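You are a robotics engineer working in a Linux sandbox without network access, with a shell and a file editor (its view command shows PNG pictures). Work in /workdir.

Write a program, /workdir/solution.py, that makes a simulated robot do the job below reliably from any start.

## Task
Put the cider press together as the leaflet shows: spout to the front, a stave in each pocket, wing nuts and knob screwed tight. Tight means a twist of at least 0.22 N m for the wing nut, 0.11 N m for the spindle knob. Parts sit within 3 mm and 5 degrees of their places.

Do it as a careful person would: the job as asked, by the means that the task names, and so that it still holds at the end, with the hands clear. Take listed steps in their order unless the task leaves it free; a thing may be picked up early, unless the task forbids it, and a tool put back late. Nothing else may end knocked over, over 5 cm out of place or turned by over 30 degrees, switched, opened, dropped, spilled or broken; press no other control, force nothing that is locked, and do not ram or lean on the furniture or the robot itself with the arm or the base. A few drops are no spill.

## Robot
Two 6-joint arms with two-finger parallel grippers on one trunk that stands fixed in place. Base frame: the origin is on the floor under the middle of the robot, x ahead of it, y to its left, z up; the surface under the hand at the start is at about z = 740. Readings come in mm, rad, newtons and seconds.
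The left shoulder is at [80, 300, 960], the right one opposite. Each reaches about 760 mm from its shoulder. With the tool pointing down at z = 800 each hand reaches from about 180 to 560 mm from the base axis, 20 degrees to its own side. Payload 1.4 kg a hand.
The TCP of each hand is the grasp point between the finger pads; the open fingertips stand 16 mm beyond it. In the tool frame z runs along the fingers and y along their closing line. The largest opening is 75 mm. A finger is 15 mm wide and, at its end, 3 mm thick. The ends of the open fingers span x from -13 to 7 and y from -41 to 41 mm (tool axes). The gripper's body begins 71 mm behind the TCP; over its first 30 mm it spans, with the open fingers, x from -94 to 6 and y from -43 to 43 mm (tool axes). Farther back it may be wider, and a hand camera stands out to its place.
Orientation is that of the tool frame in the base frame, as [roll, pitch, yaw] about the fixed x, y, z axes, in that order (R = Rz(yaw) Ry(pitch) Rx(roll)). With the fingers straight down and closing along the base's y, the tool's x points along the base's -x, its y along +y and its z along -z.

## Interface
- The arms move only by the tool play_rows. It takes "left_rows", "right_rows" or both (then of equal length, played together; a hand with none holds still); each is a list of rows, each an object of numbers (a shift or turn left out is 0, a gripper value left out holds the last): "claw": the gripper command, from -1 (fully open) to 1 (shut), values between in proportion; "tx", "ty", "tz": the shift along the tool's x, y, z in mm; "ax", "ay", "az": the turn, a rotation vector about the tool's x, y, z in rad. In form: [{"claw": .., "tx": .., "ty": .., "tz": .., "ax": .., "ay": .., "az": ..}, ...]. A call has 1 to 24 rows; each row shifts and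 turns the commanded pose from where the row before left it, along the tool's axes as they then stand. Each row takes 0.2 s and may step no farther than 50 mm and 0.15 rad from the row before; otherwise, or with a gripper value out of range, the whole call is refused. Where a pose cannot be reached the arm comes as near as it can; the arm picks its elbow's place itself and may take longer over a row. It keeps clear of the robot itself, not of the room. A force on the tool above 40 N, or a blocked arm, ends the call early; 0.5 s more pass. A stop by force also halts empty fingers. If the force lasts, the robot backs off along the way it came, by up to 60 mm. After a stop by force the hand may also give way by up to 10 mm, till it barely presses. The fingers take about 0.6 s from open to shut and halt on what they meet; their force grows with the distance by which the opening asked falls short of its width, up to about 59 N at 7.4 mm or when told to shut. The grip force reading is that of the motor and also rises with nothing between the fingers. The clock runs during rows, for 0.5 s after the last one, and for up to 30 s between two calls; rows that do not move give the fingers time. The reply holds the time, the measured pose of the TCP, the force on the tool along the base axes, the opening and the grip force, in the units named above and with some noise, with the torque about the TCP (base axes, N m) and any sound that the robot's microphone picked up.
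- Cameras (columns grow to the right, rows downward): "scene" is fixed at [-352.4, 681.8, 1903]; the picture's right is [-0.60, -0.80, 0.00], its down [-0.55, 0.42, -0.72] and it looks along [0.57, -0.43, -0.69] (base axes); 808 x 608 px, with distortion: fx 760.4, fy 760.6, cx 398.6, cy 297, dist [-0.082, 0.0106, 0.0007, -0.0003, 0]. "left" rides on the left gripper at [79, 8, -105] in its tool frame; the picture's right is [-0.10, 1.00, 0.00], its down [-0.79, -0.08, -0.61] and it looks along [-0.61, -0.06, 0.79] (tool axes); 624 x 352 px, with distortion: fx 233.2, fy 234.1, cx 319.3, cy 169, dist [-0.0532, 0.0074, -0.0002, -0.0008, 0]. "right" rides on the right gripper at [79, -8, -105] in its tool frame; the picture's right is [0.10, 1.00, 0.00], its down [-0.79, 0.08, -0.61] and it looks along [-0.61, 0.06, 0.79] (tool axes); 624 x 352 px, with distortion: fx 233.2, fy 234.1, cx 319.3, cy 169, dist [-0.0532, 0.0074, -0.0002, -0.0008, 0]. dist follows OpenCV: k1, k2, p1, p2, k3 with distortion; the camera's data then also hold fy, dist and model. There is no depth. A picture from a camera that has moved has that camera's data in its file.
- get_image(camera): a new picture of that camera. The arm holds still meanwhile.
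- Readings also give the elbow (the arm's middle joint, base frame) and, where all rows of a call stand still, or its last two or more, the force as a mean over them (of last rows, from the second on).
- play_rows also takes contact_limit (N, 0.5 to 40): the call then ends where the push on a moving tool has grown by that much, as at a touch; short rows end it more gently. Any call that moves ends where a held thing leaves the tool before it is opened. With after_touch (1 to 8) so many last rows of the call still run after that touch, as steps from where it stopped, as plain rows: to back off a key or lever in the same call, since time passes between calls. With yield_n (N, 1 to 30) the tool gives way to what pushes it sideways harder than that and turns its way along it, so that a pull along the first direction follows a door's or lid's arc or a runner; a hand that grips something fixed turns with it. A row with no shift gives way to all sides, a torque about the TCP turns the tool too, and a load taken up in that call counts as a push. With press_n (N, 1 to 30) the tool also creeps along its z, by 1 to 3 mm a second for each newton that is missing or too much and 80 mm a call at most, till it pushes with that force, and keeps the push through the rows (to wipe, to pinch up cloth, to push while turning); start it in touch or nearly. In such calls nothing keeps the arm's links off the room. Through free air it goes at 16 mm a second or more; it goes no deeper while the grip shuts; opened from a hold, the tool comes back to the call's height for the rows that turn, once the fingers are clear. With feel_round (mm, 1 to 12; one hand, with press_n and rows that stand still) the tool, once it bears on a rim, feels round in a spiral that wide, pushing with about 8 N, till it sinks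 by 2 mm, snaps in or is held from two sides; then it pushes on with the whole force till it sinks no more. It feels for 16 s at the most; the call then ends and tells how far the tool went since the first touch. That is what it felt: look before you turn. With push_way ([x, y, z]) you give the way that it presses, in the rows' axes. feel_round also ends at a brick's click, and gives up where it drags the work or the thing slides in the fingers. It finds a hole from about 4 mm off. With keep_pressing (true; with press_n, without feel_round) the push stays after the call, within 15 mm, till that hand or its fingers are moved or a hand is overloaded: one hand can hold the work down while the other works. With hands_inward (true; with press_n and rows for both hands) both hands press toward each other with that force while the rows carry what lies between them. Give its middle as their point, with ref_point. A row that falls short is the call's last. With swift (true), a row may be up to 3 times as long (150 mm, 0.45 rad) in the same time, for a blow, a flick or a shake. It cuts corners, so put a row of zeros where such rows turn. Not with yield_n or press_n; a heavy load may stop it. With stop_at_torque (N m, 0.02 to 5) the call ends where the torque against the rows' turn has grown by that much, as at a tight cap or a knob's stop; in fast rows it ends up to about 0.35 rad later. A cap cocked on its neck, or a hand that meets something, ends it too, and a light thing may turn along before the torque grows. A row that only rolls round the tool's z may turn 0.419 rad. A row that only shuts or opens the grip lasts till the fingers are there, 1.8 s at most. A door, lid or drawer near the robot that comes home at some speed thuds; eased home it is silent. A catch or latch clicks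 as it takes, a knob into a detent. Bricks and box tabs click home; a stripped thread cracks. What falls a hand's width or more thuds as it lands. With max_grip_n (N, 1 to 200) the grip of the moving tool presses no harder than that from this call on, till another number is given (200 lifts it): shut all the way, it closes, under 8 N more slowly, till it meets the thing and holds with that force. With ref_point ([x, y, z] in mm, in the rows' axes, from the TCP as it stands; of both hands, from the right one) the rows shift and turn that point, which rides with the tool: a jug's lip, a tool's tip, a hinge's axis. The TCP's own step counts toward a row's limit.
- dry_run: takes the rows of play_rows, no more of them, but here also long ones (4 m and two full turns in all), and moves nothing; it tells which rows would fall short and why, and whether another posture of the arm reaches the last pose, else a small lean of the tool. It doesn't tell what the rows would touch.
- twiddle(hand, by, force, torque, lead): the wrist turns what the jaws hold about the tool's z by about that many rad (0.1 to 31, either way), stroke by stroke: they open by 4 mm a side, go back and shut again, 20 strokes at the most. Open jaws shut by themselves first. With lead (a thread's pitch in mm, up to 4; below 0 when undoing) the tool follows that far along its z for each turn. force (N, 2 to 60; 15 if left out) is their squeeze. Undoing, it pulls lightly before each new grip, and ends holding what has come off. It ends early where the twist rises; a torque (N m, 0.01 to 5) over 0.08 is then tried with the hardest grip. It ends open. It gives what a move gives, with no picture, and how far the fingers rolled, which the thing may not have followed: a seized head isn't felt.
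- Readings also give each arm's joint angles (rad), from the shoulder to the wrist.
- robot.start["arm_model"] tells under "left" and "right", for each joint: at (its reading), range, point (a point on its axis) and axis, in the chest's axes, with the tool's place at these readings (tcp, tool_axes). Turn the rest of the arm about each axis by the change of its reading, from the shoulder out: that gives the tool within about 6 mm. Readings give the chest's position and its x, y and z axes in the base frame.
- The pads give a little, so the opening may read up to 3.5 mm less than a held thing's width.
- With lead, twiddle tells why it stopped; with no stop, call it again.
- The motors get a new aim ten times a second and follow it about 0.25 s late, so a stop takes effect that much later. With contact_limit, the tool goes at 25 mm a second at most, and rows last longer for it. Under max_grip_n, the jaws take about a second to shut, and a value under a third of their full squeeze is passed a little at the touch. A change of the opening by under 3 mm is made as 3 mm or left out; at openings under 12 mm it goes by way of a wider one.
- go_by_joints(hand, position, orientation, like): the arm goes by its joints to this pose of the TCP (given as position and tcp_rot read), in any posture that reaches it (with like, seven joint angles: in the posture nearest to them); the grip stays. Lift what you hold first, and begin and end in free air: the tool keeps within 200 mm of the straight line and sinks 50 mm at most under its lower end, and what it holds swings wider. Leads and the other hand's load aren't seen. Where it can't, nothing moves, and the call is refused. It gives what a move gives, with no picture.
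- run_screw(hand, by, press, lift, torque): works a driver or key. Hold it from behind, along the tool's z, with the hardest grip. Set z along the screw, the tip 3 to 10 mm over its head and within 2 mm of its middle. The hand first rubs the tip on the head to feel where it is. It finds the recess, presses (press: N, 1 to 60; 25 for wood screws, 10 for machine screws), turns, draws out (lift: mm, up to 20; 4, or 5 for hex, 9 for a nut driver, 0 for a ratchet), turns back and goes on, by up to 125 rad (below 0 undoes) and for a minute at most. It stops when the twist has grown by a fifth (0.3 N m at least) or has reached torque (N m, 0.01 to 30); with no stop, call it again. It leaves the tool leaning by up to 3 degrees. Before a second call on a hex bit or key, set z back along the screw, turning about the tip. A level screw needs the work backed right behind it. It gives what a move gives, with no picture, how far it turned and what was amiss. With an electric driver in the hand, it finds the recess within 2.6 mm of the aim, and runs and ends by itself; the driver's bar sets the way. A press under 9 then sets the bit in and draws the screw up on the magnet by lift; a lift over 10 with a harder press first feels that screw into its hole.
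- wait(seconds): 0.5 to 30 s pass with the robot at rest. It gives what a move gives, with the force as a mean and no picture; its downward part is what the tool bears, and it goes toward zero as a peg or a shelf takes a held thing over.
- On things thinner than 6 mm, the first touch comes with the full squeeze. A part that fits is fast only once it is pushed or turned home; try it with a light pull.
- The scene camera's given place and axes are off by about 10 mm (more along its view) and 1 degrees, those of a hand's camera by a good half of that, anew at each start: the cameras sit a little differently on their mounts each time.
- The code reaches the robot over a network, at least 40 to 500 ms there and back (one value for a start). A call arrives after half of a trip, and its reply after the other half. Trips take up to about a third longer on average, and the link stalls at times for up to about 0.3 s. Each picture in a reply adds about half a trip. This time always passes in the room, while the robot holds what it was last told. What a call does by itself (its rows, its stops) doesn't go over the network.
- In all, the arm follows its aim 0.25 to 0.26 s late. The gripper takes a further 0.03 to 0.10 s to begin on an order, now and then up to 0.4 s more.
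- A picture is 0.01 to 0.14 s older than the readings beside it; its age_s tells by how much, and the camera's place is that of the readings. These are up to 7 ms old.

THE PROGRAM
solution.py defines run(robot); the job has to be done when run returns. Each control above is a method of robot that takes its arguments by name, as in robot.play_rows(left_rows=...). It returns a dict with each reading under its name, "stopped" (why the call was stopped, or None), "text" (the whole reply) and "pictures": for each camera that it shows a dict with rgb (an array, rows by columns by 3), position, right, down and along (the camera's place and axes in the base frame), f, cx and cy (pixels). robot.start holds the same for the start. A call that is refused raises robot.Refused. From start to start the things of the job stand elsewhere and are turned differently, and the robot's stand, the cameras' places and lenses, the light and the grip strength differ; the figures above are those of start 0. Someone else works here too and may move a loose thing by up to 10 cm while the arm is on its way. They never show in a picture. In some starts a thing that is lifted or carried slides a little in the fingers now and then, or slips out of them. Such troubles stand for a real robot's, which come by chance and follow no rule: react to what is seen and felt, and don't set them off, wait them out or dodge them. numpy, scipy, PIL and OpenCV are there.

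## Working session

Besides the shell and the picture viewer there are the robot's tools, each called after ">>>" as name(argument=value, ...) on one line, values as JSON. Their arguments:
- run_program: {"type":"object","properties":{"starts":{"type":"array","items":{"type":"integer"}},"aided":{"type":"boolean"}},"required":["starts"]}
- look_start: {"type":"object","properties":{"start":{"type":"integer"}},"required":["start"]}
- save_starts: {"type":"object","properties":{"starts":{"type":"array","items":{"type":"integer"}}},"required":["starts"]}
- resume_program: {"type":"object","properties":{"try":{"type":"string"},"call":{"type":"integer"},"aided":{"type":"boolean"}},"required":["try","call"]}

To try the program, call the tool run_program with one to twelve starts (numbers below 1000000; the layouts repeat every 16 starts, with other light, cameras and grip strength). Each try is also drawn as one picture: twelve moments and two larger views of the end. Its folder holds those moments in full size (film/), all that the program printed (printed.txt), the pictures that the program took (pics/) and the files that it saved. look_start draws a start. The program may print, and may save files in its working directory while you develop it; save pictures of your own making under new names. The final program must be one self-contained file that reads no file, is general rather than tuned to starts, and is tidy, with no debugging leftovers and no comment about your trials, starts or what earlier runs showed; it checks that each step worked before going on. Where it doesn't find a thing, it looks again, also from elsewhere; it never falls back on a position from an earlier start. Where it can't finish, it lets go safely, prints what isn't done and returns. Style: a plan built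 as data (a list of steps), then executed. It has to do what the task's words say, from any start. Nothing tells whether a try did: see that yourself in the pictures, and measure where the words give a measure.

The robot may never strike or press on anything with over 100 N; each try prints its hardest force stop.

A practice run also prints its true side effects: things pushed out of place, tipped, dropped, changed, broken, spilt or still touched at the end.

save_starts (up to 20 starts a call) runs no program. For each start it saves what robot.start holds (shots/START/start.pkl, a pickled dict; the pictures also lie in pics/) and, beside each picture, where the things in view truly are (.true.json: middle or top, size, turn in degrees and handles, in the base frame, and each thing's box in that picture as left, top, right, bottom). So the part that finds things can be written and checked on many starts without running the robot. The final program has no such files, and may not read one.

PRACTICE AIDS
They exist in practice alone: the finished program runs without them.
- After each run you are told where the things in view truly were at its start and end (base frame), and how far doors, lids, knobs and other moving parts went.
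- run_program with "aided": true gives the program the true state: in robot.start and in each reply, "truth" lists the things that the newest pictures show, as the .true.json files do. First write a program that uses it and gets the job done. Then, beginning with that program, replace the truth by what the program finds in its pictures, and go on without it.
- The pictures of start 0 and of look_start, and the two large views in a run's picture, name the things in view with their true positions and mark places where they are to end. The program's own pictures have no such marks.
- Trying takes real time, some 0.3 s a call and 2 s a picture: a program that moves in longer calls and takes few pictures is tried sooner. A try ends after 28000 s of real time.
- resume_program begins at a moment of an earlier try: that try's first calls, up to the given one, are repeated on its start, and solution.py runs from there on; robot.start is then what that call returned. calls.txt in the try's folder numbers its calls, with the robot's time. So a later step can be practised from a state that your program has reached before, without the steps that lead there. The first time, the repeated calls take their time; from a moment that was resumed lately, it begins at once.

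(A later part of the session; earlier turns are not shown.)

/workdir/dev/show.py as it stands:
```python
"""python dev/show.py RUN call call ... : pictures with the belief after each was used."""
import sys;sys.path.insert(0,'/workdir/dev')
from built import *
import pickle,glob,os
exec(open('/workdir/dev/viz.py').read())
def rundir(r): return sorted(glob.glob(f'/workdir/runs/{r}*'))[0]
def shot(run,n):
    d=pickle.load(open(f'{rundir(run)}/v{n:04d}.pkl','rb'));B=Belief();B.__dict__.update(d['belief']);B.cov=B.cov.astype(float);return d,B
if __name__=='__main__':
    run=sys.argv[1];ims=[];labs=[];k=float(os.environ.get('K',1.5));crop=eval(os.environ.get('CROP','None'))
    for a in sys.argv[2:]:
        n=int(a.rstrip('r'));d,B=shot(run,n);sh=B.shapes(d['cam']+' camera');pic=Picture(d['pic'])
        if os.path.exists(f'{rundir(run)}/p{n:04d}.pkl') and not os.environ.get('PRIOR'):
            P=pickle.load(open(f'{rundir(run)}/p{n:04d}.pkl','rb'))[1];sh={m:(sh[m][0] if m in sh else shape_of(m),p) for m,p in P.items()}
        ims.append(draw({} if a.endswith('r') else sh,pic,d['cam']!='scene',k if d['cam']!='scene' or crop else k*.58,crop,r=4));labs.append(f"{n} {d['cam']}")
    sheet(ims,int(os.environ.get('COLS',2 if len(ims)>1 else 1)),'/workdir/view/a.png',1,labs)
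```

```bash
cd /workdir; python dev/show.py 033 319 323 325 325r 329 353r 2>&1 | tail -3; cat src/i_grips.py src/c_hand.py
```

```text
# ---------------------------------------------------------------- grips and room

# The tool's pose in a thing's frame, the thing's width there, the opening before and after, a rating, and within
# how many degrees the pads square the thing (0 if they do not).
Grip = collections.namedtuple("Grip", "pose width opening cost square")
SQUARED = {10: 0.35, 32: 0.6, 33.6: 0.5, 25.5: 0.7, 7: 1.5, 3: 1.5}
PAD = np.array([-2.0, 0.0, 8.0])
ALONG, ACROSS, ALL_ROUND = (0, PI), (PI / 2, -PI / 2), degrees(0, 345, 15)
FAR = 40.0


def pinches(point, headings, width, spare, cost=0.0, tilts=(-20, 75), back=0.0, poses=(np.eye(4),), askew=(0,)):
    """Grips with the pads on a point, or that far back from it, at every tilt about the closing line.

    Askew ones meet the thing's faces at an angle, which gives some more reach.
    """
    return [Grip(pose @ stand(*point, heading) @ turn(0, lean * DEG) @ tool_pose((0, 0, 0), 0, tilt)
                 @ shift(*-PAD - back * UP), width, width + spare + abs(lean) / 4,
                 cost + min(abs(tilt - 0.3), 1) + (6 + abs(lean) / 4 if lean else 0), SQUARED.get(width, 0))
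            for pose in poses for heading in headings for lean in askew for tilt in degrees(*tilts, 10 if lean else 5)]


def hand_points(opening):
    """Points on the fingers and the gripper's body, for one opening or many, and the room each point needs."""
    fingers, body = finger_points(0.0), GRIPPER_BODY.cloud(13)
    points = np.r_[fingers, body]
    apart = np.r_[np.sign(np.arange(len(fingers)) // 2 % 2 - 0.5), np.zeros(len(body))][:, None] * (0, 0.5, 0)
    return points + np.asarray(opening)[..., None, None] * apart, np.interp(points[:, 2], (-62, -10), (5, 0.5))


@functools.lru_cache(None)
def grips_on(kind):
    """Every way to hold a kind of thing that keeps the rest of the hand off it."""
    rim, half = turn(2, ALL_ROUND), turn(2, np.array(ALONG))
    grips = {
        "pan": lambda: pinches((78.5, 0, 15), ACROSS, 3, 11, 0, (-20, 55), poses=turn(2, degrees(0, 350, 10))),
        "stave": lambda: [
            *pinches((0, 0, 87), ACROSS, 10, 12), *pinches((0, 0, 88), ALONG, 32, 9, 1),
            *pinches((0, 0, 93), ACROSS, 10, 8, 2, back=3), *pinches((0, 0, 94), ALONG, 32, 6, 3, back=3),
            *pinches((0, 7, 93), ACROSS, 10, 8, 2.5, back=3, poses=half)],
        "hoop": lambda: [*pinches((60.2, 0, 17), ACROSS, 13.7, 9, 0, (0, 55), poses=rim),
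                         *pinches((60.2, 0, 15), [PI / 2], 13.7, 9, 0, (20, 50), poses=rim, askew=(12, 24)),
                         *pinches((60.2, 0, 15), [-PI / 2], 13.7, 9, 0, (20, 50), poses=rim, askew=(-12, -24))],
        "plate": lambda: [*pinches((0, 0, 88), ALL_ROUND, 29.6, 14, 0, (0, 70)),
                          *pinches((0, 0, 93), degrees(0, 352.5, 7.5), 29.6, 14, 3, (70, 80), 3)],
        "yoke": lambda: [
            *(grip for y in (0, 35, 65, 90) for grip in pinches((0, y, 33), ACROSS, 33.6, 14, (y / 30) ** 2,
                                                                poses=half[:1 + (y > 0)])),
            *pinches((0, 0, 55), degrees(30, 330, 60), 26.8, 12, 1.5, (10, 75)),
            *pinches((0, 0, 89), ALONG, 9.6, 14, 4, (10, 110)), *pinches((0, 0, 7), ALONG, 14.4, 14, 6, (-150, -90)),
            *pinches((0, 0, 7), ALONG, 14.4, 14, 6, (90, 150)),
            *pinches((0, 0, 0), ALONG, 25.5, 14, 3, (-20, 60), poses=[
                shift(4 * side, y, 31) @ turn(1, side * PI / 2) @ turn(2, PI / 2) for side in (-1, 1) for y in (-32, 32)])],
        "washer": lambda: pinches((0, 0, 1), ALL_ROUND, 25, 9, 0, (0, 70), 4),
        "nut": lambda: [*pinches((0, 0, 12), ALONG, 18.8, 10), *pinches((0, 0, 17), ACROSS, 45, 12, 1.5, (-110, 110), 3.5)],
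        "wheel": lambda: [*pinches((30, 0, 7), ALONG, 7, 11, 0, (0, 65), 4, rim[::6]),
                          *pinches((48, 0, 7), ACROSS, 11.5, 11, 1, (0, 65), 4, rim),
                          *pinches((48, 0, 7), [PI / 2], 11.5, 11, 0, (20, 50), 4, rim, (12, 24)),
                          *pinches((48, 0, 7), [-PI / 2], 11.5, 11, 0, (20, 50), 4, rim, (-12, -24))],
        "knob": lambda: pinches((0, 0, 12), ALL_ROUND, 26, 12, 0, (0, 70))}[kind]()
    kept = []
    for grip in grips:
        (shut, _), (wide, need) = hand_points(grip.width), hand_points(grip.opening)
        stem = LIMBS[5].cloud(13) - WRIST_TO_TCP
        if min((SHAPES[kind].distances(apply(grip.pose, points)) - room).min()
               for points, room in ((shut, -3.5), (wide, need), (stem, 6))) > 0:
            kept.append(grip)
    return kept


def way_out(tools):
    """The direction in which open fingers leave a thing: backward and up, square to the closing line."""
    closing = tools[..., :3, 1]
    return unit(UP - closing * closing[..., 2:] - tools[..., :3, 2])


class Room:
    """What one arm has to keep clear of: the furniture, the things, the robot itself."""

    def __init__(self, belief, hand, without=(), other_arm=True, more=()):
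        self.belief, self.hand = belief, hand
        (front, back), (right, left) = belief.table
        furniture = [((front - 25, back), (right, left + 25), (TABLE - 100, TABLE)),
                     ((back, back + 200), (right, left), (TABLE, 2000)), ((0, back), (right - 200, right), (TABLE, 2000))]
        items = [(boxes("table", ranges), np.eye(4)) for ranges in furniture] + [(TRUNK, np.eye(4)), *more]
        items += [(shape_of(name), belief.pose(name)) for name in belief.things()
                  if name not in without and belief.parent[name] != hand]
        if other_arm:
            items += arm_shapes(belief.arm(OTHER[hand])[0], belief.opening[OTHER[hand]])
        self.items = []
        for shape, pose in items:
            corners = apply(pose, shape.points)
            self.items.append((shape, inv(pose), corners.min(0) - FAR, corners.max(0) + FAR))

    def distances(self, points):
        """How far each point is from everything, up to FAR."""
        flat = points.reshape(-1, 3)
        out, (x, y, z) = np.full(len(flat), FAR), np.ascontiguousarray(flat.T)
        for shape, back, low, high in self.items:
            near = np.flatnonzero((z < high[2]) & (y > low[1]) & (y < high[1]) & (x > low[0]) & (x < high[0])
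                                  & (z > low[2]))
            if len(near):
                out[near] = np.minimum(out[near], shape.distances(apply(back, flat[near])))
        return out.reshape(points.shape[:-1])

    def clearance(self, tools, opening, held=None):
        """The room left round the arm, and round the points of a held thing, with the tool at each pose."""
        frames = self.belief.links_at(self.hand, self.belief.joints_to_read(self.hand, tools))
        points, need = hand_points(opening)
        parts = [(apply(tools, points), need), (apply(tools, LIMBS[5].cloud(13) - WRIST_TO_TCP), 4),
                 (apply(frames[3], LIMBS[3].cloud(22)), 10), (apply(frames[2], LIMBS[2].cloud(28)), 12)]
        if held is not None:
            parts.append((apply(tools, held), 2))
        return np.min([(self.distances(points) - need).min(-1) for points, need in parts], 0)


def arm_shapes(frames, opening):
    return [(gripper_shape(round(opening), 2.0), frames[-1])] + [(shape, frames[link]) for link, shape in LIMBS.items()]
# ---------------------------------------------------------------- the gripper

# Lines that a hand's camera sees on its own open gripper (the right one; the left one is its mirror image).
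GRIPPER_LINES = (
    ((5.9, -40.6, 12.8), (6.5, -44.8, -13.3), (5.5, -61.2, -50.0), (3.8, -62.5, -67.6)),
    ((3.9, -37.8, 15.5), (-7.9, -37.3, 12.9), (-44.6, -39.35, -28.5)),
    ((5.8, 40.6, 12.9), (6.2, 44.8, -12.6), (6.3, 62.4, -54.7), (6.15, 62.45, -62.7), (-33.8, 61.9, -63.0)),
    ((3.4, 37.85, 15.8), (-7.6, 37.3, 13.3), (-56.2, 40.4, -40.8)),
    ((6.65, -27.1, -64.7), (6.6, -6.5, -64.65)), ((3.05, -2.15, -65.0), (5.65, -2.75, -74.3)),
    ((1.2, -63.0, -69.6), (-37.2, -63.1, -69.5)), ((6.15, 62.45, -62.7), (4.0, 44.4, -61.7)),
    ((-1.1, -0.9, -71.0), (-1.0, 17.5, -71.05)), ((6.4, -23.2, -81.15), (6.35, 22.2, -81.1)),
    ((6.35, -23.2, -77.75), (7.2, 22.4, -78.25)))
FULL_OPENING = 75.0
FINGERTIP = 16.0


def gripper_wire(hand):
    wires = [np.array(wire) * (1, -SIDE[hand], 1) for wire in GRIPPER_LINES]
    return Shape([], [pair for wire in wires for pair in zip(wire, wire[1:])])


def camera_mount(hand):
    """Where a hand's camera is meant to sit in the tool's frame."""
    along = unit(np.array([-0.609, -0.0605 * SIDE[hand], 0.791]))
    right = unit(np.cross(along, (0, 0, 1.0)))
    return frame(np.c_[right, np.cross(along, right), along], (79, 7.8 * SIDE[hand], -105))


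def slab(sections, stuff):
    """A solid through level rectangles, each given as z, (x from, to), (y from, to)."""
    points = np.array([(xs[i], ys[j], z) for z, xs, ys in sections for i, j in ((0, 0), (1, 0), (1, 1), (0, 1))], float)
    last = 4 * len(sections) - 4
    faces = [[3, 2, 1, 0], [last, last + 1, last + 2, last + 3]]
    for k, i in itertools.product(range(0, last, 4), range(4)):
        a, b = k + i, k + (i + 1) % 4
        faces += [[a, b, b + 4], [a, b + 4, a + 4]]
    return points, faces, stuff


# A finger from root to tip: z, how far back it reaches in x, and its thickness.  Its front is at x = 6.3.
FINGER = ((-70, -93, 25.5), (-53, -93, 25), (-44, -62, 21), (-13, -31, 7.5), (13, -8, 3), (16, -4, 2.5))


@functools.lru_cache(None)
def gripper_shape(opening, grow=0.0):
    """The fingers, the body and the camera, grown all round by a margin."""
    pieces = [block((-94, 7 + grow), (-44 - grow, 44 + grow), (-101, -62 + grow), "black")]
    for sign in (-1, 1):
        pieces.append(slab([(z + grow * (z > 0), (back - grow, 6.3 + grow),
                             sorted((sign * (opening / 2 - grow), sign * (opening / 2 + thick + grow))))
                            for z, back, thick in FINGER], "black"))
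    solids = [box((-94, 7), (-44, 44), (-101, -62))]
    solids += [box((back, 6.3), (-opening / 2 - thick, opening / 2 + thick), (z, below[0]))
               for (z, back, thick), below in zip(FINGER, FINGER[1:])]
    return Shape(pieces, solids=solids)


def boxes(stuff, *ranges):
    return Shape([block(*r, stuff) for r in ranges], solids=[box(*r) for r in ranges])


GRIPPER_BODY = boxes("black", ((-94, 7), (-44, 44), (-101, -62)))
# The upper arm, the forearm, the wrist and the hand's stem with its camera, by the link that carries each.
LIMBS = {1: boxes("black", ((-36, 36), (-42, 42), (-36, 300))),
         2: boxes("black", ((-92, 36), (-38, 38), (-36, 70)), ((-88, -30), (-30, 30), (70, 275))),
         3: boxes("black", ((-80, 36), (-36, 36), (-32, 106))),
         5: boxes("black", ((-32, 32), (-32, 32), (20, 66)), ((32, 108), (-14, 14), (44, 66)),
                  ((106, 142), (-24, 24), (40, 76)))}
# The robot's own slab and mast.
TRUNK = boxes("black", ((-100, 155), (-440, 440), (840, 896)), ((-85, 15), (-45, 45), (896, 1500)))


@functools.lru_cache(None)
def finger_points(opening):
    """Points on the outlines and faces of both fingers, dense toward the tips."""
    zs, backs, thicks = np.transpose(FINGER)
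    points = []
    for z in (16, 14.5, 13, 10, 7, 3, -2, -7, -13, -20, -28, -36, -44, -53, -62, -70):
        back, thick = np.interp(z, zs, backs), np.interp(z, zs, thicks)
        front = np.interp(z, (13, 16), (6.3, 4))
        for x in np.linspace(back, front, math.ceil((front - back) / (4 if z > 0 else 10)) + 1):
            points += [(x, sign * (opening / 2 + y), z) for sign in (-1, 1) for y in (0, thick)]
    return np.array(points)
```

View /workdir/view/a.png

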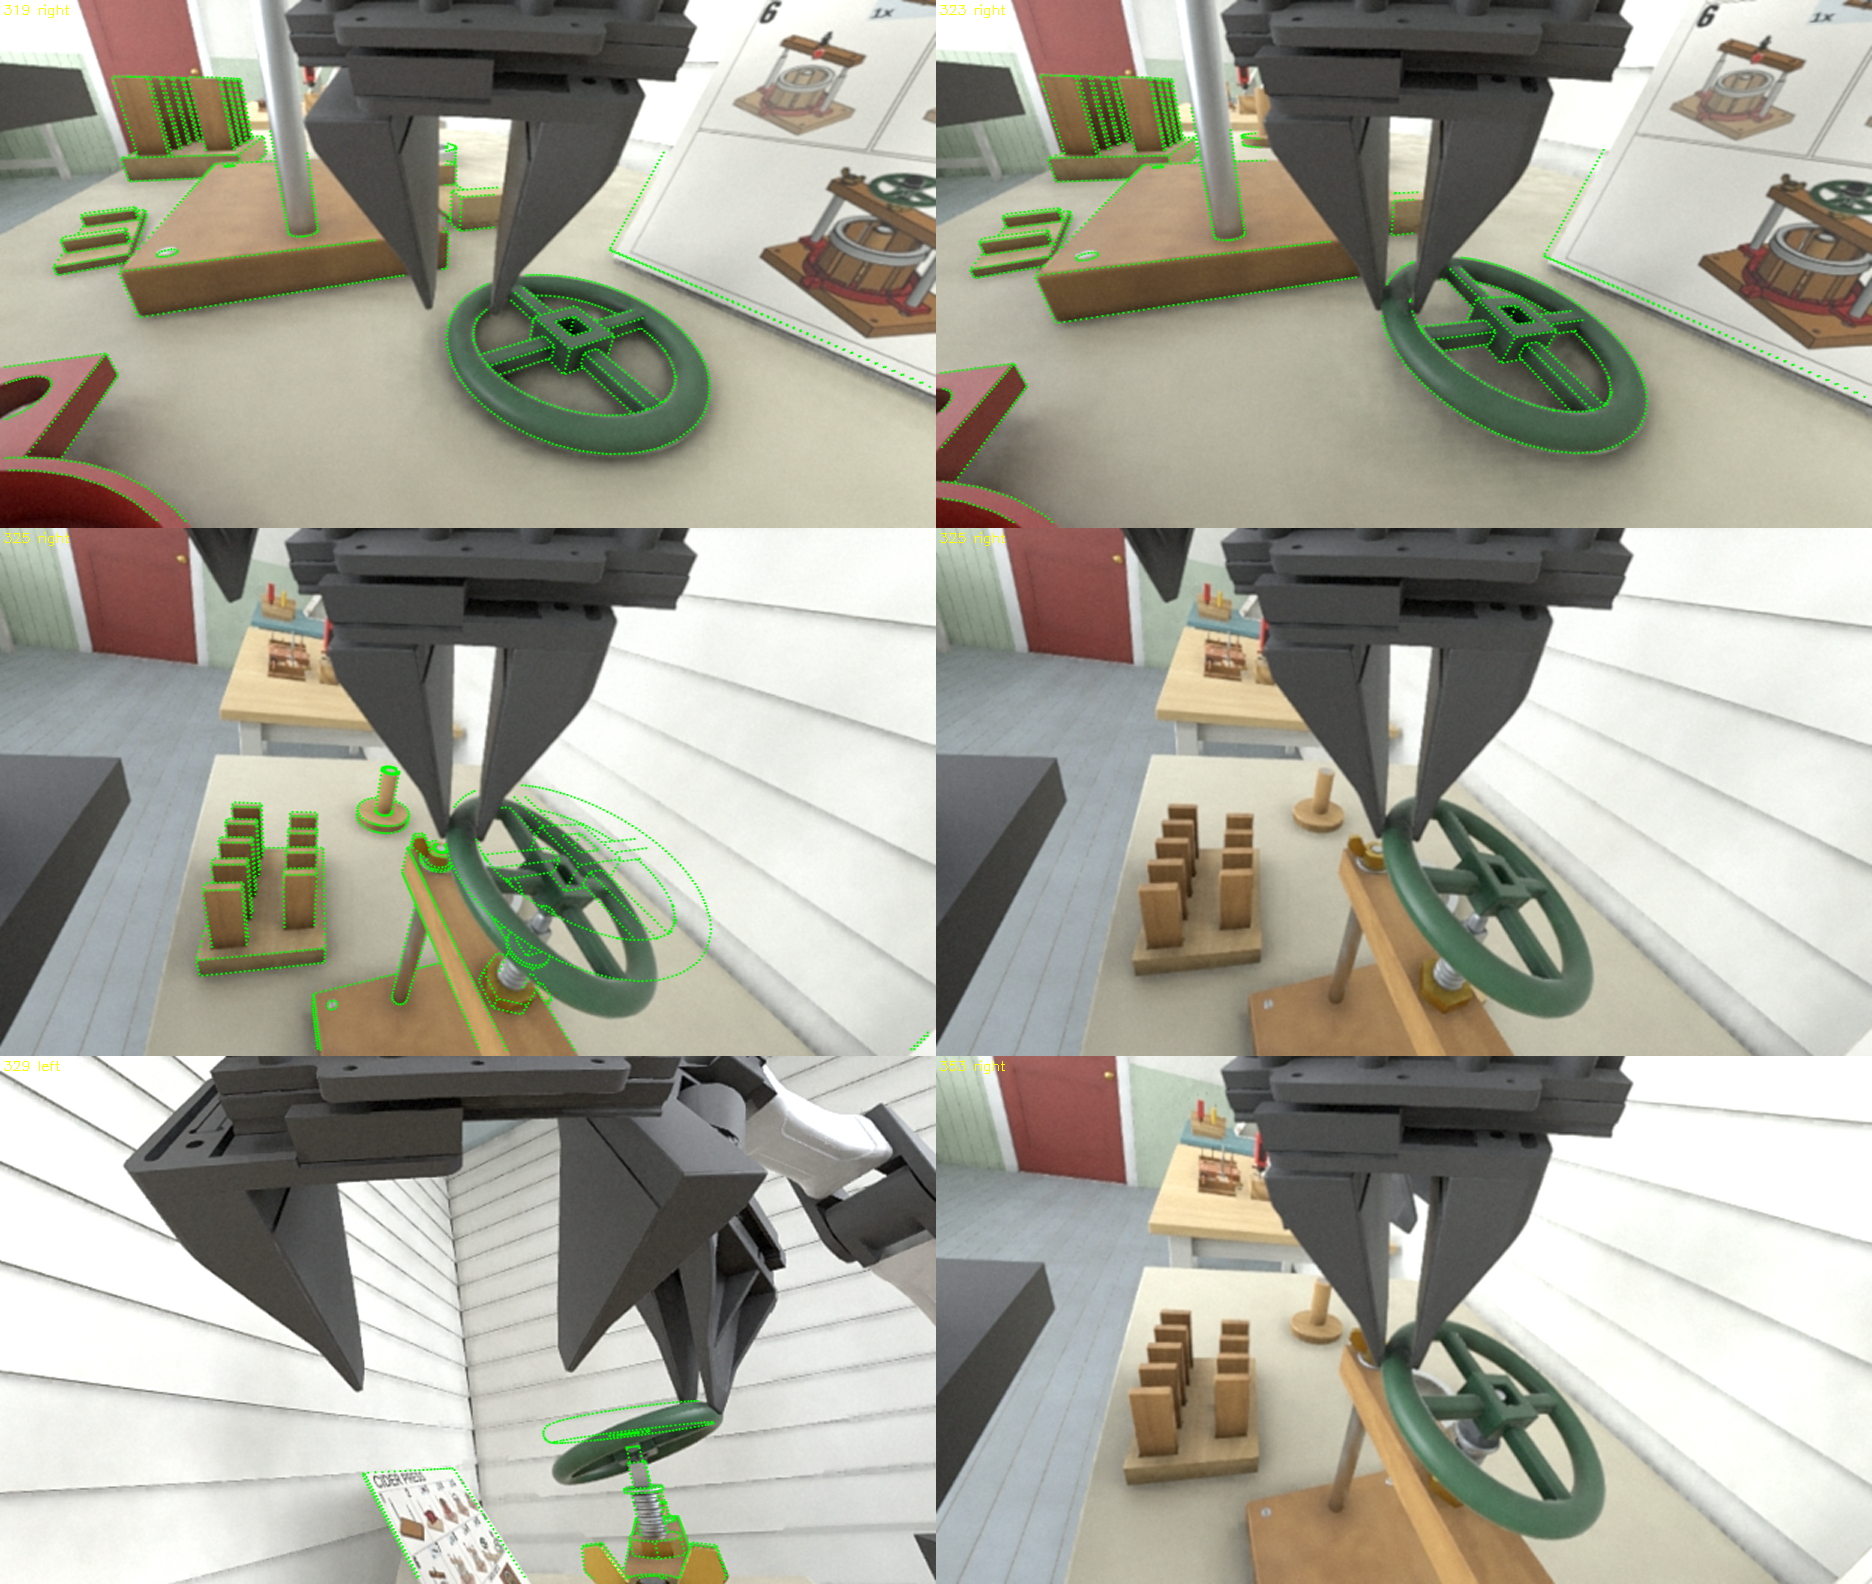

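```bash
cd /workdir; cat src/f_belief.py src/h_sight.py
```

```text
# ---------------------------------------------------------------- what is believed to be where

# An arm's errors: joint offsets, sag of joints 2 to 5 per N m, play of joints 1 and 5, shift and lean of its foot.
ERROR_MEAN = np.r_[np.zeros(6), np.array([0.03, 0.03, 0.45, 0.45, -0.08, -0.05]) * DEG, 0, 0, 0, 0, -0.5 * DEG]
ERROR_DOUBT = np.r_[np.array([1, 1.3, 1.3, 2.5, 2.5, 2.5, 0.04, 0.08, 0.25, 0.3, 0.06, 0.05]) * DEG,
                    20, 20, 20, 0.7 * DEG, 0.7 * DEG]
LINK_WEIGHTS = ((1, (0, 0, 130), 14.7), (2, (-55, 0, 130), 9.8), (3, (0, 0, 40), 3.9), (4, (0, 0, 20), 3.9),
                (5, (10, 0, 75), 6.9))
UNEXPLAINED = spread(0.55, 0.14)
FIT_FLOOR, FIT_TRUST = spread(0.12, 0.12), 0.2


class Belief:
    """A Kalman filter over the arms' errors and a tree of poses: hands, cameras and things.

    Each pose is kept in its parent's frame, with its error as a small step in its own axes.
    """

    def __init__(self):
        self.cov, self.slots = np.zeros((0, 0)), {}
        self.local, self.parent, self.tools = {}, {}, {}
        self.errors = {hand: ERROR_MEAN.copy() for hand in HANDS}
        self.play = {hand: np.zeros(6) for hand in HANDS}
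        self.weights = dict(WEIGHTS)
        self.joints, self.opening = {}, {}
        self.table, self.table_tints = np.array([(200.0, 900.0), (-600.0, 700.0)]), {}

    def begin(self, reply, scene):
        for hand in HANDS:
            self.grow(hand + " errors", np.diag(ERROR_DOUBT ** 2))
            self.add(hand, None, np.eye(4), UNEXPLAINED)
            self.add(hand + " camera", hand, camera_mount(hand), spread((3, 3.3, 7), 0.35))
            self.joints[hand] = joints_for(hand, tool_read(reply, hand))
        self.read(reply)
        for hand in HANDS:
            self.pin(hand, None, tool_read(reply, hand), spread(3, 1000))
        axes, _, back = np.linalg.svd(np.c_[scene["right"], scene["down"], scene["along"]])
        self.add("scene camera", None, frame(axes @ back, scene["position"]), spread((8, 8, 16), 0.9))

    def grow(self, name, cov):
        old = len(self.cov)
        self.slots.setdefault(name, slice(old, old + len(cov)))
        self.cov = np.pad(self.cov, (0, max(0, self.slots[name].stop - old)))
        self.cov[self.slots[name]] = self.cov[:, self.slots[name]] = 0
        self.cov[self.slots[name], self.slots[name]] = cov

    def add(self, name, parent, local, cov):
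        self.grow(name, cov)
        self.parent[name], self.local[name] = parent, local

    def forget(self, name):
        for child in self.children(name):
            self.hang(child, None)
        self.local.pop(name, None)
        self.parent.pop(name, None)

    def things(self):
        return [name for name in self.local if kind_of(name) in SHAPES]

    def children(self, parent):
        return [name for name in self.things() if self.parent[name] == parent]

    def read(self, reply):
        """Take in the readings; the farther an arm went, the less of its unexplained error is left."""
        for hand in HANDS:
            joints, slot = joints_for(hand, tool_read(reply, hand)), self.slots[hand]
            went = joints - self.joints[hand]
            kept = math.exp(-length(went) / 0.25 - 0.15 * min(length(went) / 0.008, 1))
            self.local[hand] = step_of(six_of(self.local[hand]) * kept)
            self.cov[slot] *= kept
            self.cov[:, slot] *= kept
            self.cov[slot, slot] += (1 - kept ** 2) * UNEXPLAINED
            self.play[hand] = np.clip(self.play[hand] + went / (0.1 * DEG), -1, 1)
            self.joints[hand], self.opening[hand] = joints, reply[hand + "_grip_width"]
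        self.tools = {}

    def load(self, hand):
        """The weight that a hand carries, and where it acts in the tool's frame."""
        for name in self.children(hand):
            return self.weights[kind_of(name)], apply(self.local[name], shape_of(name).middle * UP * 0.8)
        return 0.0, np.zeros(3)

    def joint_terms(self, hand, joints):
        """How the first twelve errors turn the joints (6 by 12)."""
        frames = links(hand, joints)
        weight, centre = self.load(hand)
        twists, torques = joint_twists(frames), np.zeros(6)
        for link, centre, weight in (*LINK_WEIGHTS, (6, centre, weight)):
            x, y, _ = apply(frames[link], centre)
            torques[:link + 1] += weight / 1000 * (x * twists[4] - y * twists[3] - twists[2])[:link + 1]
        return np.c_[np.eye(6), np.diag(torques)[:, 1:5], np.diag(self.play[hand])[:, [0, 4]]]

    def foot(self, hand):
        errors, at = self.errors[hand], shift(*shoulder(hand))
        return at @ step_of(np.r_[errors[12:], 0]) @ inv(at)

    def arm(self, hand):
        """The true frames of an arm's links and tool, and how the tool moves with the arm's errors."""
        if hand not in self.tools:
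            joints, errors = self.joints[hand], self.errors[hand]
            terms, lost = self.joint_terms(hand, joints), lengthwise(joints)
            foot = moved(self.foot(hand), -lost @ errors[12:15])
            frames = [foot @ f for f in links(hand, joints + terms @ errors[:12])]
            slopes = np.c_[joint_twists(frames) @ terms, adjoint(shift(*shoulder(hand)))[:, :5]]
            slopes[:3, 12:15] -= lost
            self.tools[hand] = frames, slopes
        return self.tools[hand]

    def joints_to_read(self, hand, poses):
        """Roughly what the joints read when the tool truly is at a pose, or at each of many."""
        terms = self.joint_terms(hand, self.joints[hand])
        return joints_for(hand, inv(self.foot(hand)) @ poses @ inv(self.local[hand])) - terms @ self.errors[hand][:12]

    def links_at(self, hand, joints):
        """Roughly the true frames of the links at other readings."""
        terms, foot = self.joint_terms(hand, self.joints[hand]), self.foot(hand)
        return [foot @ f for f in links(hand, joints + terms @ self.errors[hand][:12])]

    def reading_for(self, hand, pose):
        """What the tool reads when it truly is at a pose."""
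        errors, joints = self.errors[hand], self.joints_to_read(hand, pose)
        for _ in range(3):
            foot = moved(self.foot(hand), -lengthwise(np.maximum(joints, (-PI, -PI, 0.45, 0, 0, 0))) @ errors[12:15])
            joints = joints_for(hand, inv(foot) @ pose @ inv(self.local[hand])) - self.joint_terms(hand, joints) @ errors[:12]
        return links(hand, joints)[-1]

    def pose(self, name):
        if name is None:
            return np.eye(4)
        return (self.arm(name)[0][-1] if name in HANDS else self.pose(self.parent[name])) @ self.local[name]

    def slopes(self, name):
        """How a pose moves, as a twist in the base frame, with each number of the state."""
        if name is None:
            return np.zeros((6, len(self.cov)))
        out = self.slopes(self.parent[name])
        out[:, self.slots[name]] += adjoint(self.pose(name))
        if name in HANDS:
            out[:, self.slots[name + " errors"]] = self.arm(name)[1]
        return out

    def relation(self, name, origin):
        """A pose in the frame of another, how it moves with the state, and its covariance."""
        pose = self.pose(name)
        slopes = adjoint(inv(pose)) @ (self.slopes(name) - self.slopes(origin))
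        return inv(self.pose(origin)) @ pose, slopes, slopes @ self.cov @ slopes.T

    def learn(self, slopes, info, pull):
        """The Kalman update, for a measurement given by its information and its pull."""
        gain = self.cov @ slopes.T @ np.linalg.inv(np.eye(6) + info @ slopes @ self.cov @ slopes.T)
        change = gain @ pull
        self.cov -= gain @ info @ slopes @ self.cov
        self.cov = (self.cov + self.cov.T) / 2
        for name in self.local:
            self.local[name] = self.local[name] @ step_of(change[self.slots[name]])
        for hand in HANDS:
            if hand in self.local:
                self.errors[hand] += change[self.slots[hand + " errors"]]
        self.tools = {}

    def pin(self, name, origin, measured, cov):
        """Learn that a pose, in the frame of another, is about as given."""
        pose, slopes, _ = self.relation(name, origin)
        info = np.linalg.inv(cov)
        self.learn(slopes, info, info @ six_of(inv(pose) @ measured))

    def accept(self, fit, slopes, cov):
        floor = FIT_TRUST * np.linalg.inv(np.eye(6) + FIT_TRUST * fit.info @ FIT_FLOOR)
        pull = (fit.info + np.linalg.inv(cov + spread(0.02, 0.01))) @ fit.offset
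        self.learn(slopes, floor @ fit.info, floor @ pull)

    def hang(self, name, parent):
        """From now on a thing rides with another parent."""
        pose, slopes, cov = self.relation(name, parent)
        slot, row = self.slots[name], slopes @ self.cov
        self.cov[slot], self.cov[:, slot] = row, row.T
        self.cov[slot, slot] = cov
        self.parent[name], self.local[name], self.tools = parent, pose, {}

    def loosen(self, name, cov, axes=None):
        """A thing may have moved in its parent's frame; cov is in its own axes, or in those of the pose given."""
        if axes is not None:
            into = adjoint(inv(self.pose(name)) @ axes)
            cov = into @ cov @ into.T
        self.cov[self.slots[name], self.slots[name]] += cov

    def shapes(self, camera=None):
        """Every thing and every piece of the robot with its pose, as a camera would see them."""
        out = {name: (shape_of(name), self.pose(name)) for name in self.things()}
        out["trunk"] = TRUNK, np.eye(4)
        for hand in HANDS:
            own = camera == hand + " camera"
            out[hand] = gripper_shape(round(self.opening[hand]), 1.0 if own else 2.0), self.pose(hand)
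            if not own:
                out.update({(hand, link): (shape, self.arm(hand)[0][link]) for link, shape in LIMBS.items()})
        back = inv(self.pose(camera))
        return {name: (shape, back @ pose) for name, (shape, pose) in out.items()}
# ---------------------------------------------------------------- seeing and finding things

FLAT = spread((12, 12, 0.15), (0.1, 0.1, 12))
# How things may lie: their pose over the spot they rest on, the period of their yaw, and the doubt about the pose.
RESTS = {kind: [(np.eye(4), period * DEG, FLAT)] for kind, period in dict(
    base=0, pan=360, wheel=90, hoop=0, plate=0, knob=0, nut=180, rack=360, rest=180, cradle=180, stave=180,
    washer=0).items()}
RESTS["leaflet"] = [(np.eye(4), 0, spread((12, 12, 2), (0.5, 1, 12)))]
RESTS["nut"].append((shift(0, 5, 9.4) @ turn(0, PI / 2), 2 * PI, spread((12, 2, 12), (30, 12, 30))))
RESTS["yoke"] = [(shift(z=4), PI, spread((12, 12, 6), (8, 3, 12))),
                 (shift(-31, 0, 24) @ turn(1, PI / 2), 2 * PI, spread((10, 12, 12), (12, 6, 6)))]
# These stand about square to the robot.
SQUARE_YAWS = {"base": degrees(-10, 10, 10), "leaflet": degrees(-24, 24, 6)}


@functools.lru_cache(None)
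def sought_shape(kind):
    """A thing as it is sought: with what it holds, and the leaflet with the bare table at its foot."""
    pieces = list(SHAPES[kind].pieces)
    for name, pose in CONTENTS.get(kind, {}).items():
        pieces += [(apply(pose, points), faces, stuff) for points, faces, stuff in shape_of(name).pieces]
    if kind == "leaflet":
        pieces.append(block((-45, -2), (-205, 205), (-1, 0), "table"))
    return Shape(pieces, SHAPES[kind].marks)


class View:
    """A picture from one camera, by which the belief is corrected and in which things are sought."""

    def __init__(self, belief, camera, data):
        self.belief, self.camera, self.picture, self.fits = belief, camera + " camera", Picture(data), {}
        self.robot = [item for name, item in belief.shapes(self.camera).items() if name not in belief.things()]

    def others(self, *names):
        back = inv(self.belief.pose(self.camera))
        return self.robot + [(shape_of(name), back @ self.belief.pose(name))
                             for name in self.belief.things() if name not in names]

    def fit_mount(self, hand):
        """Learn where the camera sits from its own wide open gripper."""
        pose, slopes, cov = self.belief.relation(hand, self.camera)
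        fit = best_fit(self.picture, gripper_wire(hand), pose, cov, tries=8000, keep=6)
        if fit.support > 0.6:
            self.belief.accept(fit, slopes, cov)
        return fit.support > 0.6

    def match(self, name, least=0.45, reach=None):
        """Fit one thing near where it is believed to be, and learn from the fit if it holds."""
        pose, slopes, cov = self.belief.relation(name, self.camera)
        if reach:
            fit = Fit(self.picture, shape_of(name), pose, cov, self.others(name), reach=reach)
        else:
            fit = best_fit(self.picture, shape_of(name), pose, cov, self.others(name))
        fit.good = fit.seen >= 8 and fit.support > least + 1.5 / fit.seen and fit.surprise < 30
        if fit.good:
            self.belief.accept(fit, slopes, cov)
        self.fits[name] = fit
        return fit.good

    def size_of(self, name):
        """How large a thing stands in the picture, in pixels."""
        points = apply(inv(self.belief.pose(self.camera)) @ self.belief.pose(name), shape_of(name).cloud())
        pixels = self.picture.project(points)
        pixels = pixels[self.picture.shows(pixels) & (points[:, 2] > 20)]
        return length(np.ptp(pixels, axis=0)) if len(pixels) else 0.0

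    def correct(self, wanted=(), skip=(), most=4):
        """Match the largest of the things in view, and then the wanted ones."""
        sizes = {name: self.size_of(name) for name in self.belief.things()
                 if name not in (*wanted, *skip, "leaflet")}
        for name in sorted(sizes, key=sizes.get, reverse=True)[:most + 3]:
            if most and sizes[name] > 25:
                most -= self.match(name)
        for name in wanted:
            self.match(name)

    def ground(self, area, height, step):
        """A level grid over an area: its points, their pixels, and which of them the picture shows."""
        grid = np.stack(np.meshgrid(*(np.arange(*span, step) for span in area), [height], indexing="ij"), -1)[:, :, 0]
        points = apply(inv(self.belief.pose(self.camera)), grid)
        pixels = self.picture.project(points)
        return grid, pixels, self.picture.shows(pixels) & (points[..., 2] > 20)

    def hidden(self):
        return cv2.dilate((paint(self.picture, self.robot) >= 0).astype(np.uint8), np.ones((5, 5))) > 0

    def tint(self):
        """Each pixel's tints beside those of the table top around it."""
        tint = tints(cv2.GaussianBlur(self.picture.rgb, (0, 0), 0.6))
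        _, pixels, shown = self.ground(self.belief.table * 0.8 + self.belief.table.mean(1)[:, None] * 0.2, TABLE, 4)
        columns, rows = pixels[shown].astype(int).T
        if self.camera not in self.belief.table_tints:
            seen = tint[rows, columns][~self.hidden[rows, columns]]
            middle = np.median(seen, 0)
            self.belief.table_tints[self.camera] = np.median(seen[np.abs(seen - middle)[:, :2].max(1) < 0.06], 0)
        tint -= self.belief.table_tints[self.camera]
        bare = np.zeros(tint.shape[:2], np.float32)
        bare[rows, columns] = 1
        small, local = tint[::6, ::6], 0
        bare = (cv2.dilate(bare, np.ones((9, 9))) * ~self.hidden)[::6, ::6]
        for width in (16, 8):
            weight = (bare * np.exp(-0.5 * (((small - local) / np.float32((0.025, 0.03, 0.25))) ** 2).sum(2)))[..., None]
            local = (cv2.GaussianBlur(small * weight, (0, 0), width) + 0.01 * local) / (
                cv2.GaussianBlur(weight, (0, 0), width)[..., None] + 0.01)
        return tint - cv2.resize(local, self.picture.size)

    def chances(self):
        return stuff_chances(self.tint)

    def find_table(self):
        """Learn how far the table top reaches."""
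        grid, pixels, shown = self.ground(((100, 1300), (-1000, 1100)), TABLE, 10)
        top = cv2.morphologyEx(((sample(self.chances[0], pixels) > 0.5) & shown).astype(np.uint8), cv2.MORPH_OPEN,
                               np.ones((4, 4)))
        _, labels, stats, _ = cv2.connectedComponentsWithStats(top)
        inner = np.unique(labels[(np.abs(grid[..., :2] - (550, 50)) < (200, 450)).all(2)])
        points = grid[np.isin(labels, inner[inner > 0])]
        self.belief.table = np.percentile(points[:, :2], (0.3, 99.7), axis=0).T

    def over_table(self):
        """Which pixels have the table top behind them and no piece of the robot in front."""
        camera, (width, height) = self.belief.pose(self.camera), self.picture.size
        rays = self.picture.rays(np.mgrid[1.5:height:4, 1.5:width:4][::-1].transpose(1, 2, 0)) @ camera[:3, :3].T
        spots = camera[:2, 3] + rays[:, :2] * ((TABLE - camera[2, 3]) / np.minimum(rays[:, 2], -1e-3))[:, None]
        inside = (np.abs(spots - self.belief.table.mean(1)) < np.ptp(self.belief.table, axis=1) / 2).all(1)
        inside = cv2.resize(inside.reshape(len(np.arange(1.5, height, 4)), -1).astype(np.uint8), (width, height))
        return (inside > 0) & ~self.hidden

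    def evidence(self, *names):
        """For each stuff, how much each pixel speaks for a further thing of it; and which pixels lie open."""
        known = paint(self.picture, self.others(*names)[len(self.robot):])
        known = cv2.dilate(known, np.ones((3, 3)))
        explained = np.take_along_axis(self.chances, np.maximum(known, 0)[None], 0)
        speaks = np.where(known >= 0, np.maximum(self.chances - explained, 0),
                          1.5 * self.chances - 0.5 * self.chances[0] - 0.5)
        return (speaks * self.over_table).astype(np.float32), (known < 0) & self.over_table

    def slide(self, shape, pose, evidence, reach):
        """The best level shift of a pose by colour, within reach: its worth, the pose, and the open pixels on it."""
        speaks, free = evidence
        camera = self.belief.pose(self.camera)
        seen = inv(camera) @ pose
        middle = apply(seen, shape.middle)
        margin = math.ceil(reach * self.picture.focal[0] / max(middle[2], 50))
        pixels = self.picture.project(apply(seen, shape.points))
        low = np.clip(pixels.min(0), -margin, self.picture.size).astype(int)
        size = np.clip(pixels.max(0) + 2, 0, self.picture.size + margin).astype(int) - low
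        if size.min() < 2:
            return -np.inf, pose, 0, 0
        canvas = paint(self.picture, [(shape, seen)], low, size)
        cut = np.float32([[1, 0, margin - low[0]], [0, 1, margin - low[1]]])
        worth = np.zeros((2 * margin + 1,) * 2)
        for stuff in set(map(STUFFS.index, shape.stuffs)):
            window = cv2.warpAffine(speaks[stuff], cut, size + 2 * margin, flags=cv2.INTER_NEAREST)
            worth += cv2.matchTemplate(window, (canvas == stuff).astype(np.float32), cv2.TM_CCORR)
        best = np.array(np.unravel_index(worth.argmax(), worth.shape)[::-1])
        cut[:, 2] -= best
        open_ = cv2.warpAffine(free.astype(np.uint8), cut, size, flags=cv2.INTER_NEAREST)[canvas >= 0].sum()
        ray = camera[:3, :3] @ self.picture.rays(self.picture.project(middle) + best - margin)[0]
        was = apply(pose, shape.middle)
        now = camera[:3, 3] + ray * (was[2] - camera[2, 3]) / min(ray[2], -0.05)
        return worth.max(), shift(*(now - was)) @ pose, open_, (canvas >= 0).sum()

    def spots(self, shape, evidence, area, height, most):
        """Where in an area the most of a shape's colours lie."""
        step = shape.radius / 8
        grid, pixels, shown = self.ground(area, height, step)
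        main = STUFFS.index(shape.stuffs[0])
        mass = cv2.GaussianBlur(np.maximum(sample(evidence[0][main], pixels), 0) * shown, (0, 0), 3.5)
        out = []
        while len(out) < most and mass.max() > 0.03:
            out.append(grid.reshape(-1, 3)[mass.argmax()])
            mass[np.linalg.norm(grid - out[-1], axis=2) < shape.radius] = 0
        return out

    def seek(self, name, area=None, floor=TABLE):
        """Search the picture for a thing by its colours and edges; if it is found, the belief takes it in."""
        kind, belief = kind_of(name), self.belief
        shape, group = sought_shape(kind), (name, *CONTENTS.get(kind, ()))
        evidence, rough = self.evidence(*group), []
        for spot in self.spots(shape, evidence, belief.table if area is None else area, floor + shape.middle[2] / 2, 4):
            for rest, period, doubt in RESTS[kind]:
                for yaw in SQUARE_YAWS.get(kind, np.arange(0, period - 0.01, 12 * DEG) if period else [0]):
                    pose = stand(0, 0, floor, yaw) @ rest
                    pose[:2, 3] += spot[:2] - apply(pose, shape.middle)[:2]
                    rough.append((*self.slide(shape, pose, evidence, 0.7 * shape.radius + 5)[:2], doubt))
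        found, tried, back, others = [], [], inv(belief.pose(self.camera)), self.others(*group)
        for _, pose, doubt in sorted(rough, key=lambda item: -item[0]):
            if len(tried) < 5 and all(far > 10 or angle > 0.1 for far, angle in (gap(pose, p) for p in tried)):
                tried.append(pose)
                pose = self.slide(shape, pose, evidence, 0.2 * shape.radius)[1]
                fit = best_fit(self.picture, shape, back @ pose, doubt * 0.25, others, 1500, 2)
                pose = inv(back) @ fit.pose
                worth, _, open_, whole = self.slide(shape, pose, evidence, 0)
                colour = worth / max(open_, 0.45 * whole, 1)
                if colour > 0.3 and fit.support > 0.45 and colour + fit.support > 1:
                    found.append((worth * fit.support, pose, doubt))
        if not found:
            return False
        _, pose, doubt = max(found, key=lambda item: item[0])
        belief.add(name, None, pose, doubt)
        belief.loosen(name, spread((200, 200, 0), 0), shift(*pose[:3, 3]))
        for child, pose in CONTENTS.get(kind, {}).items():
            belief.add(child, name, pose, spread((0.6, 0.6, 0.3), (0.5, 0.5, 1)))
        for member in group:
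            self.match(member, 0.35, 1.2)
        return True
```

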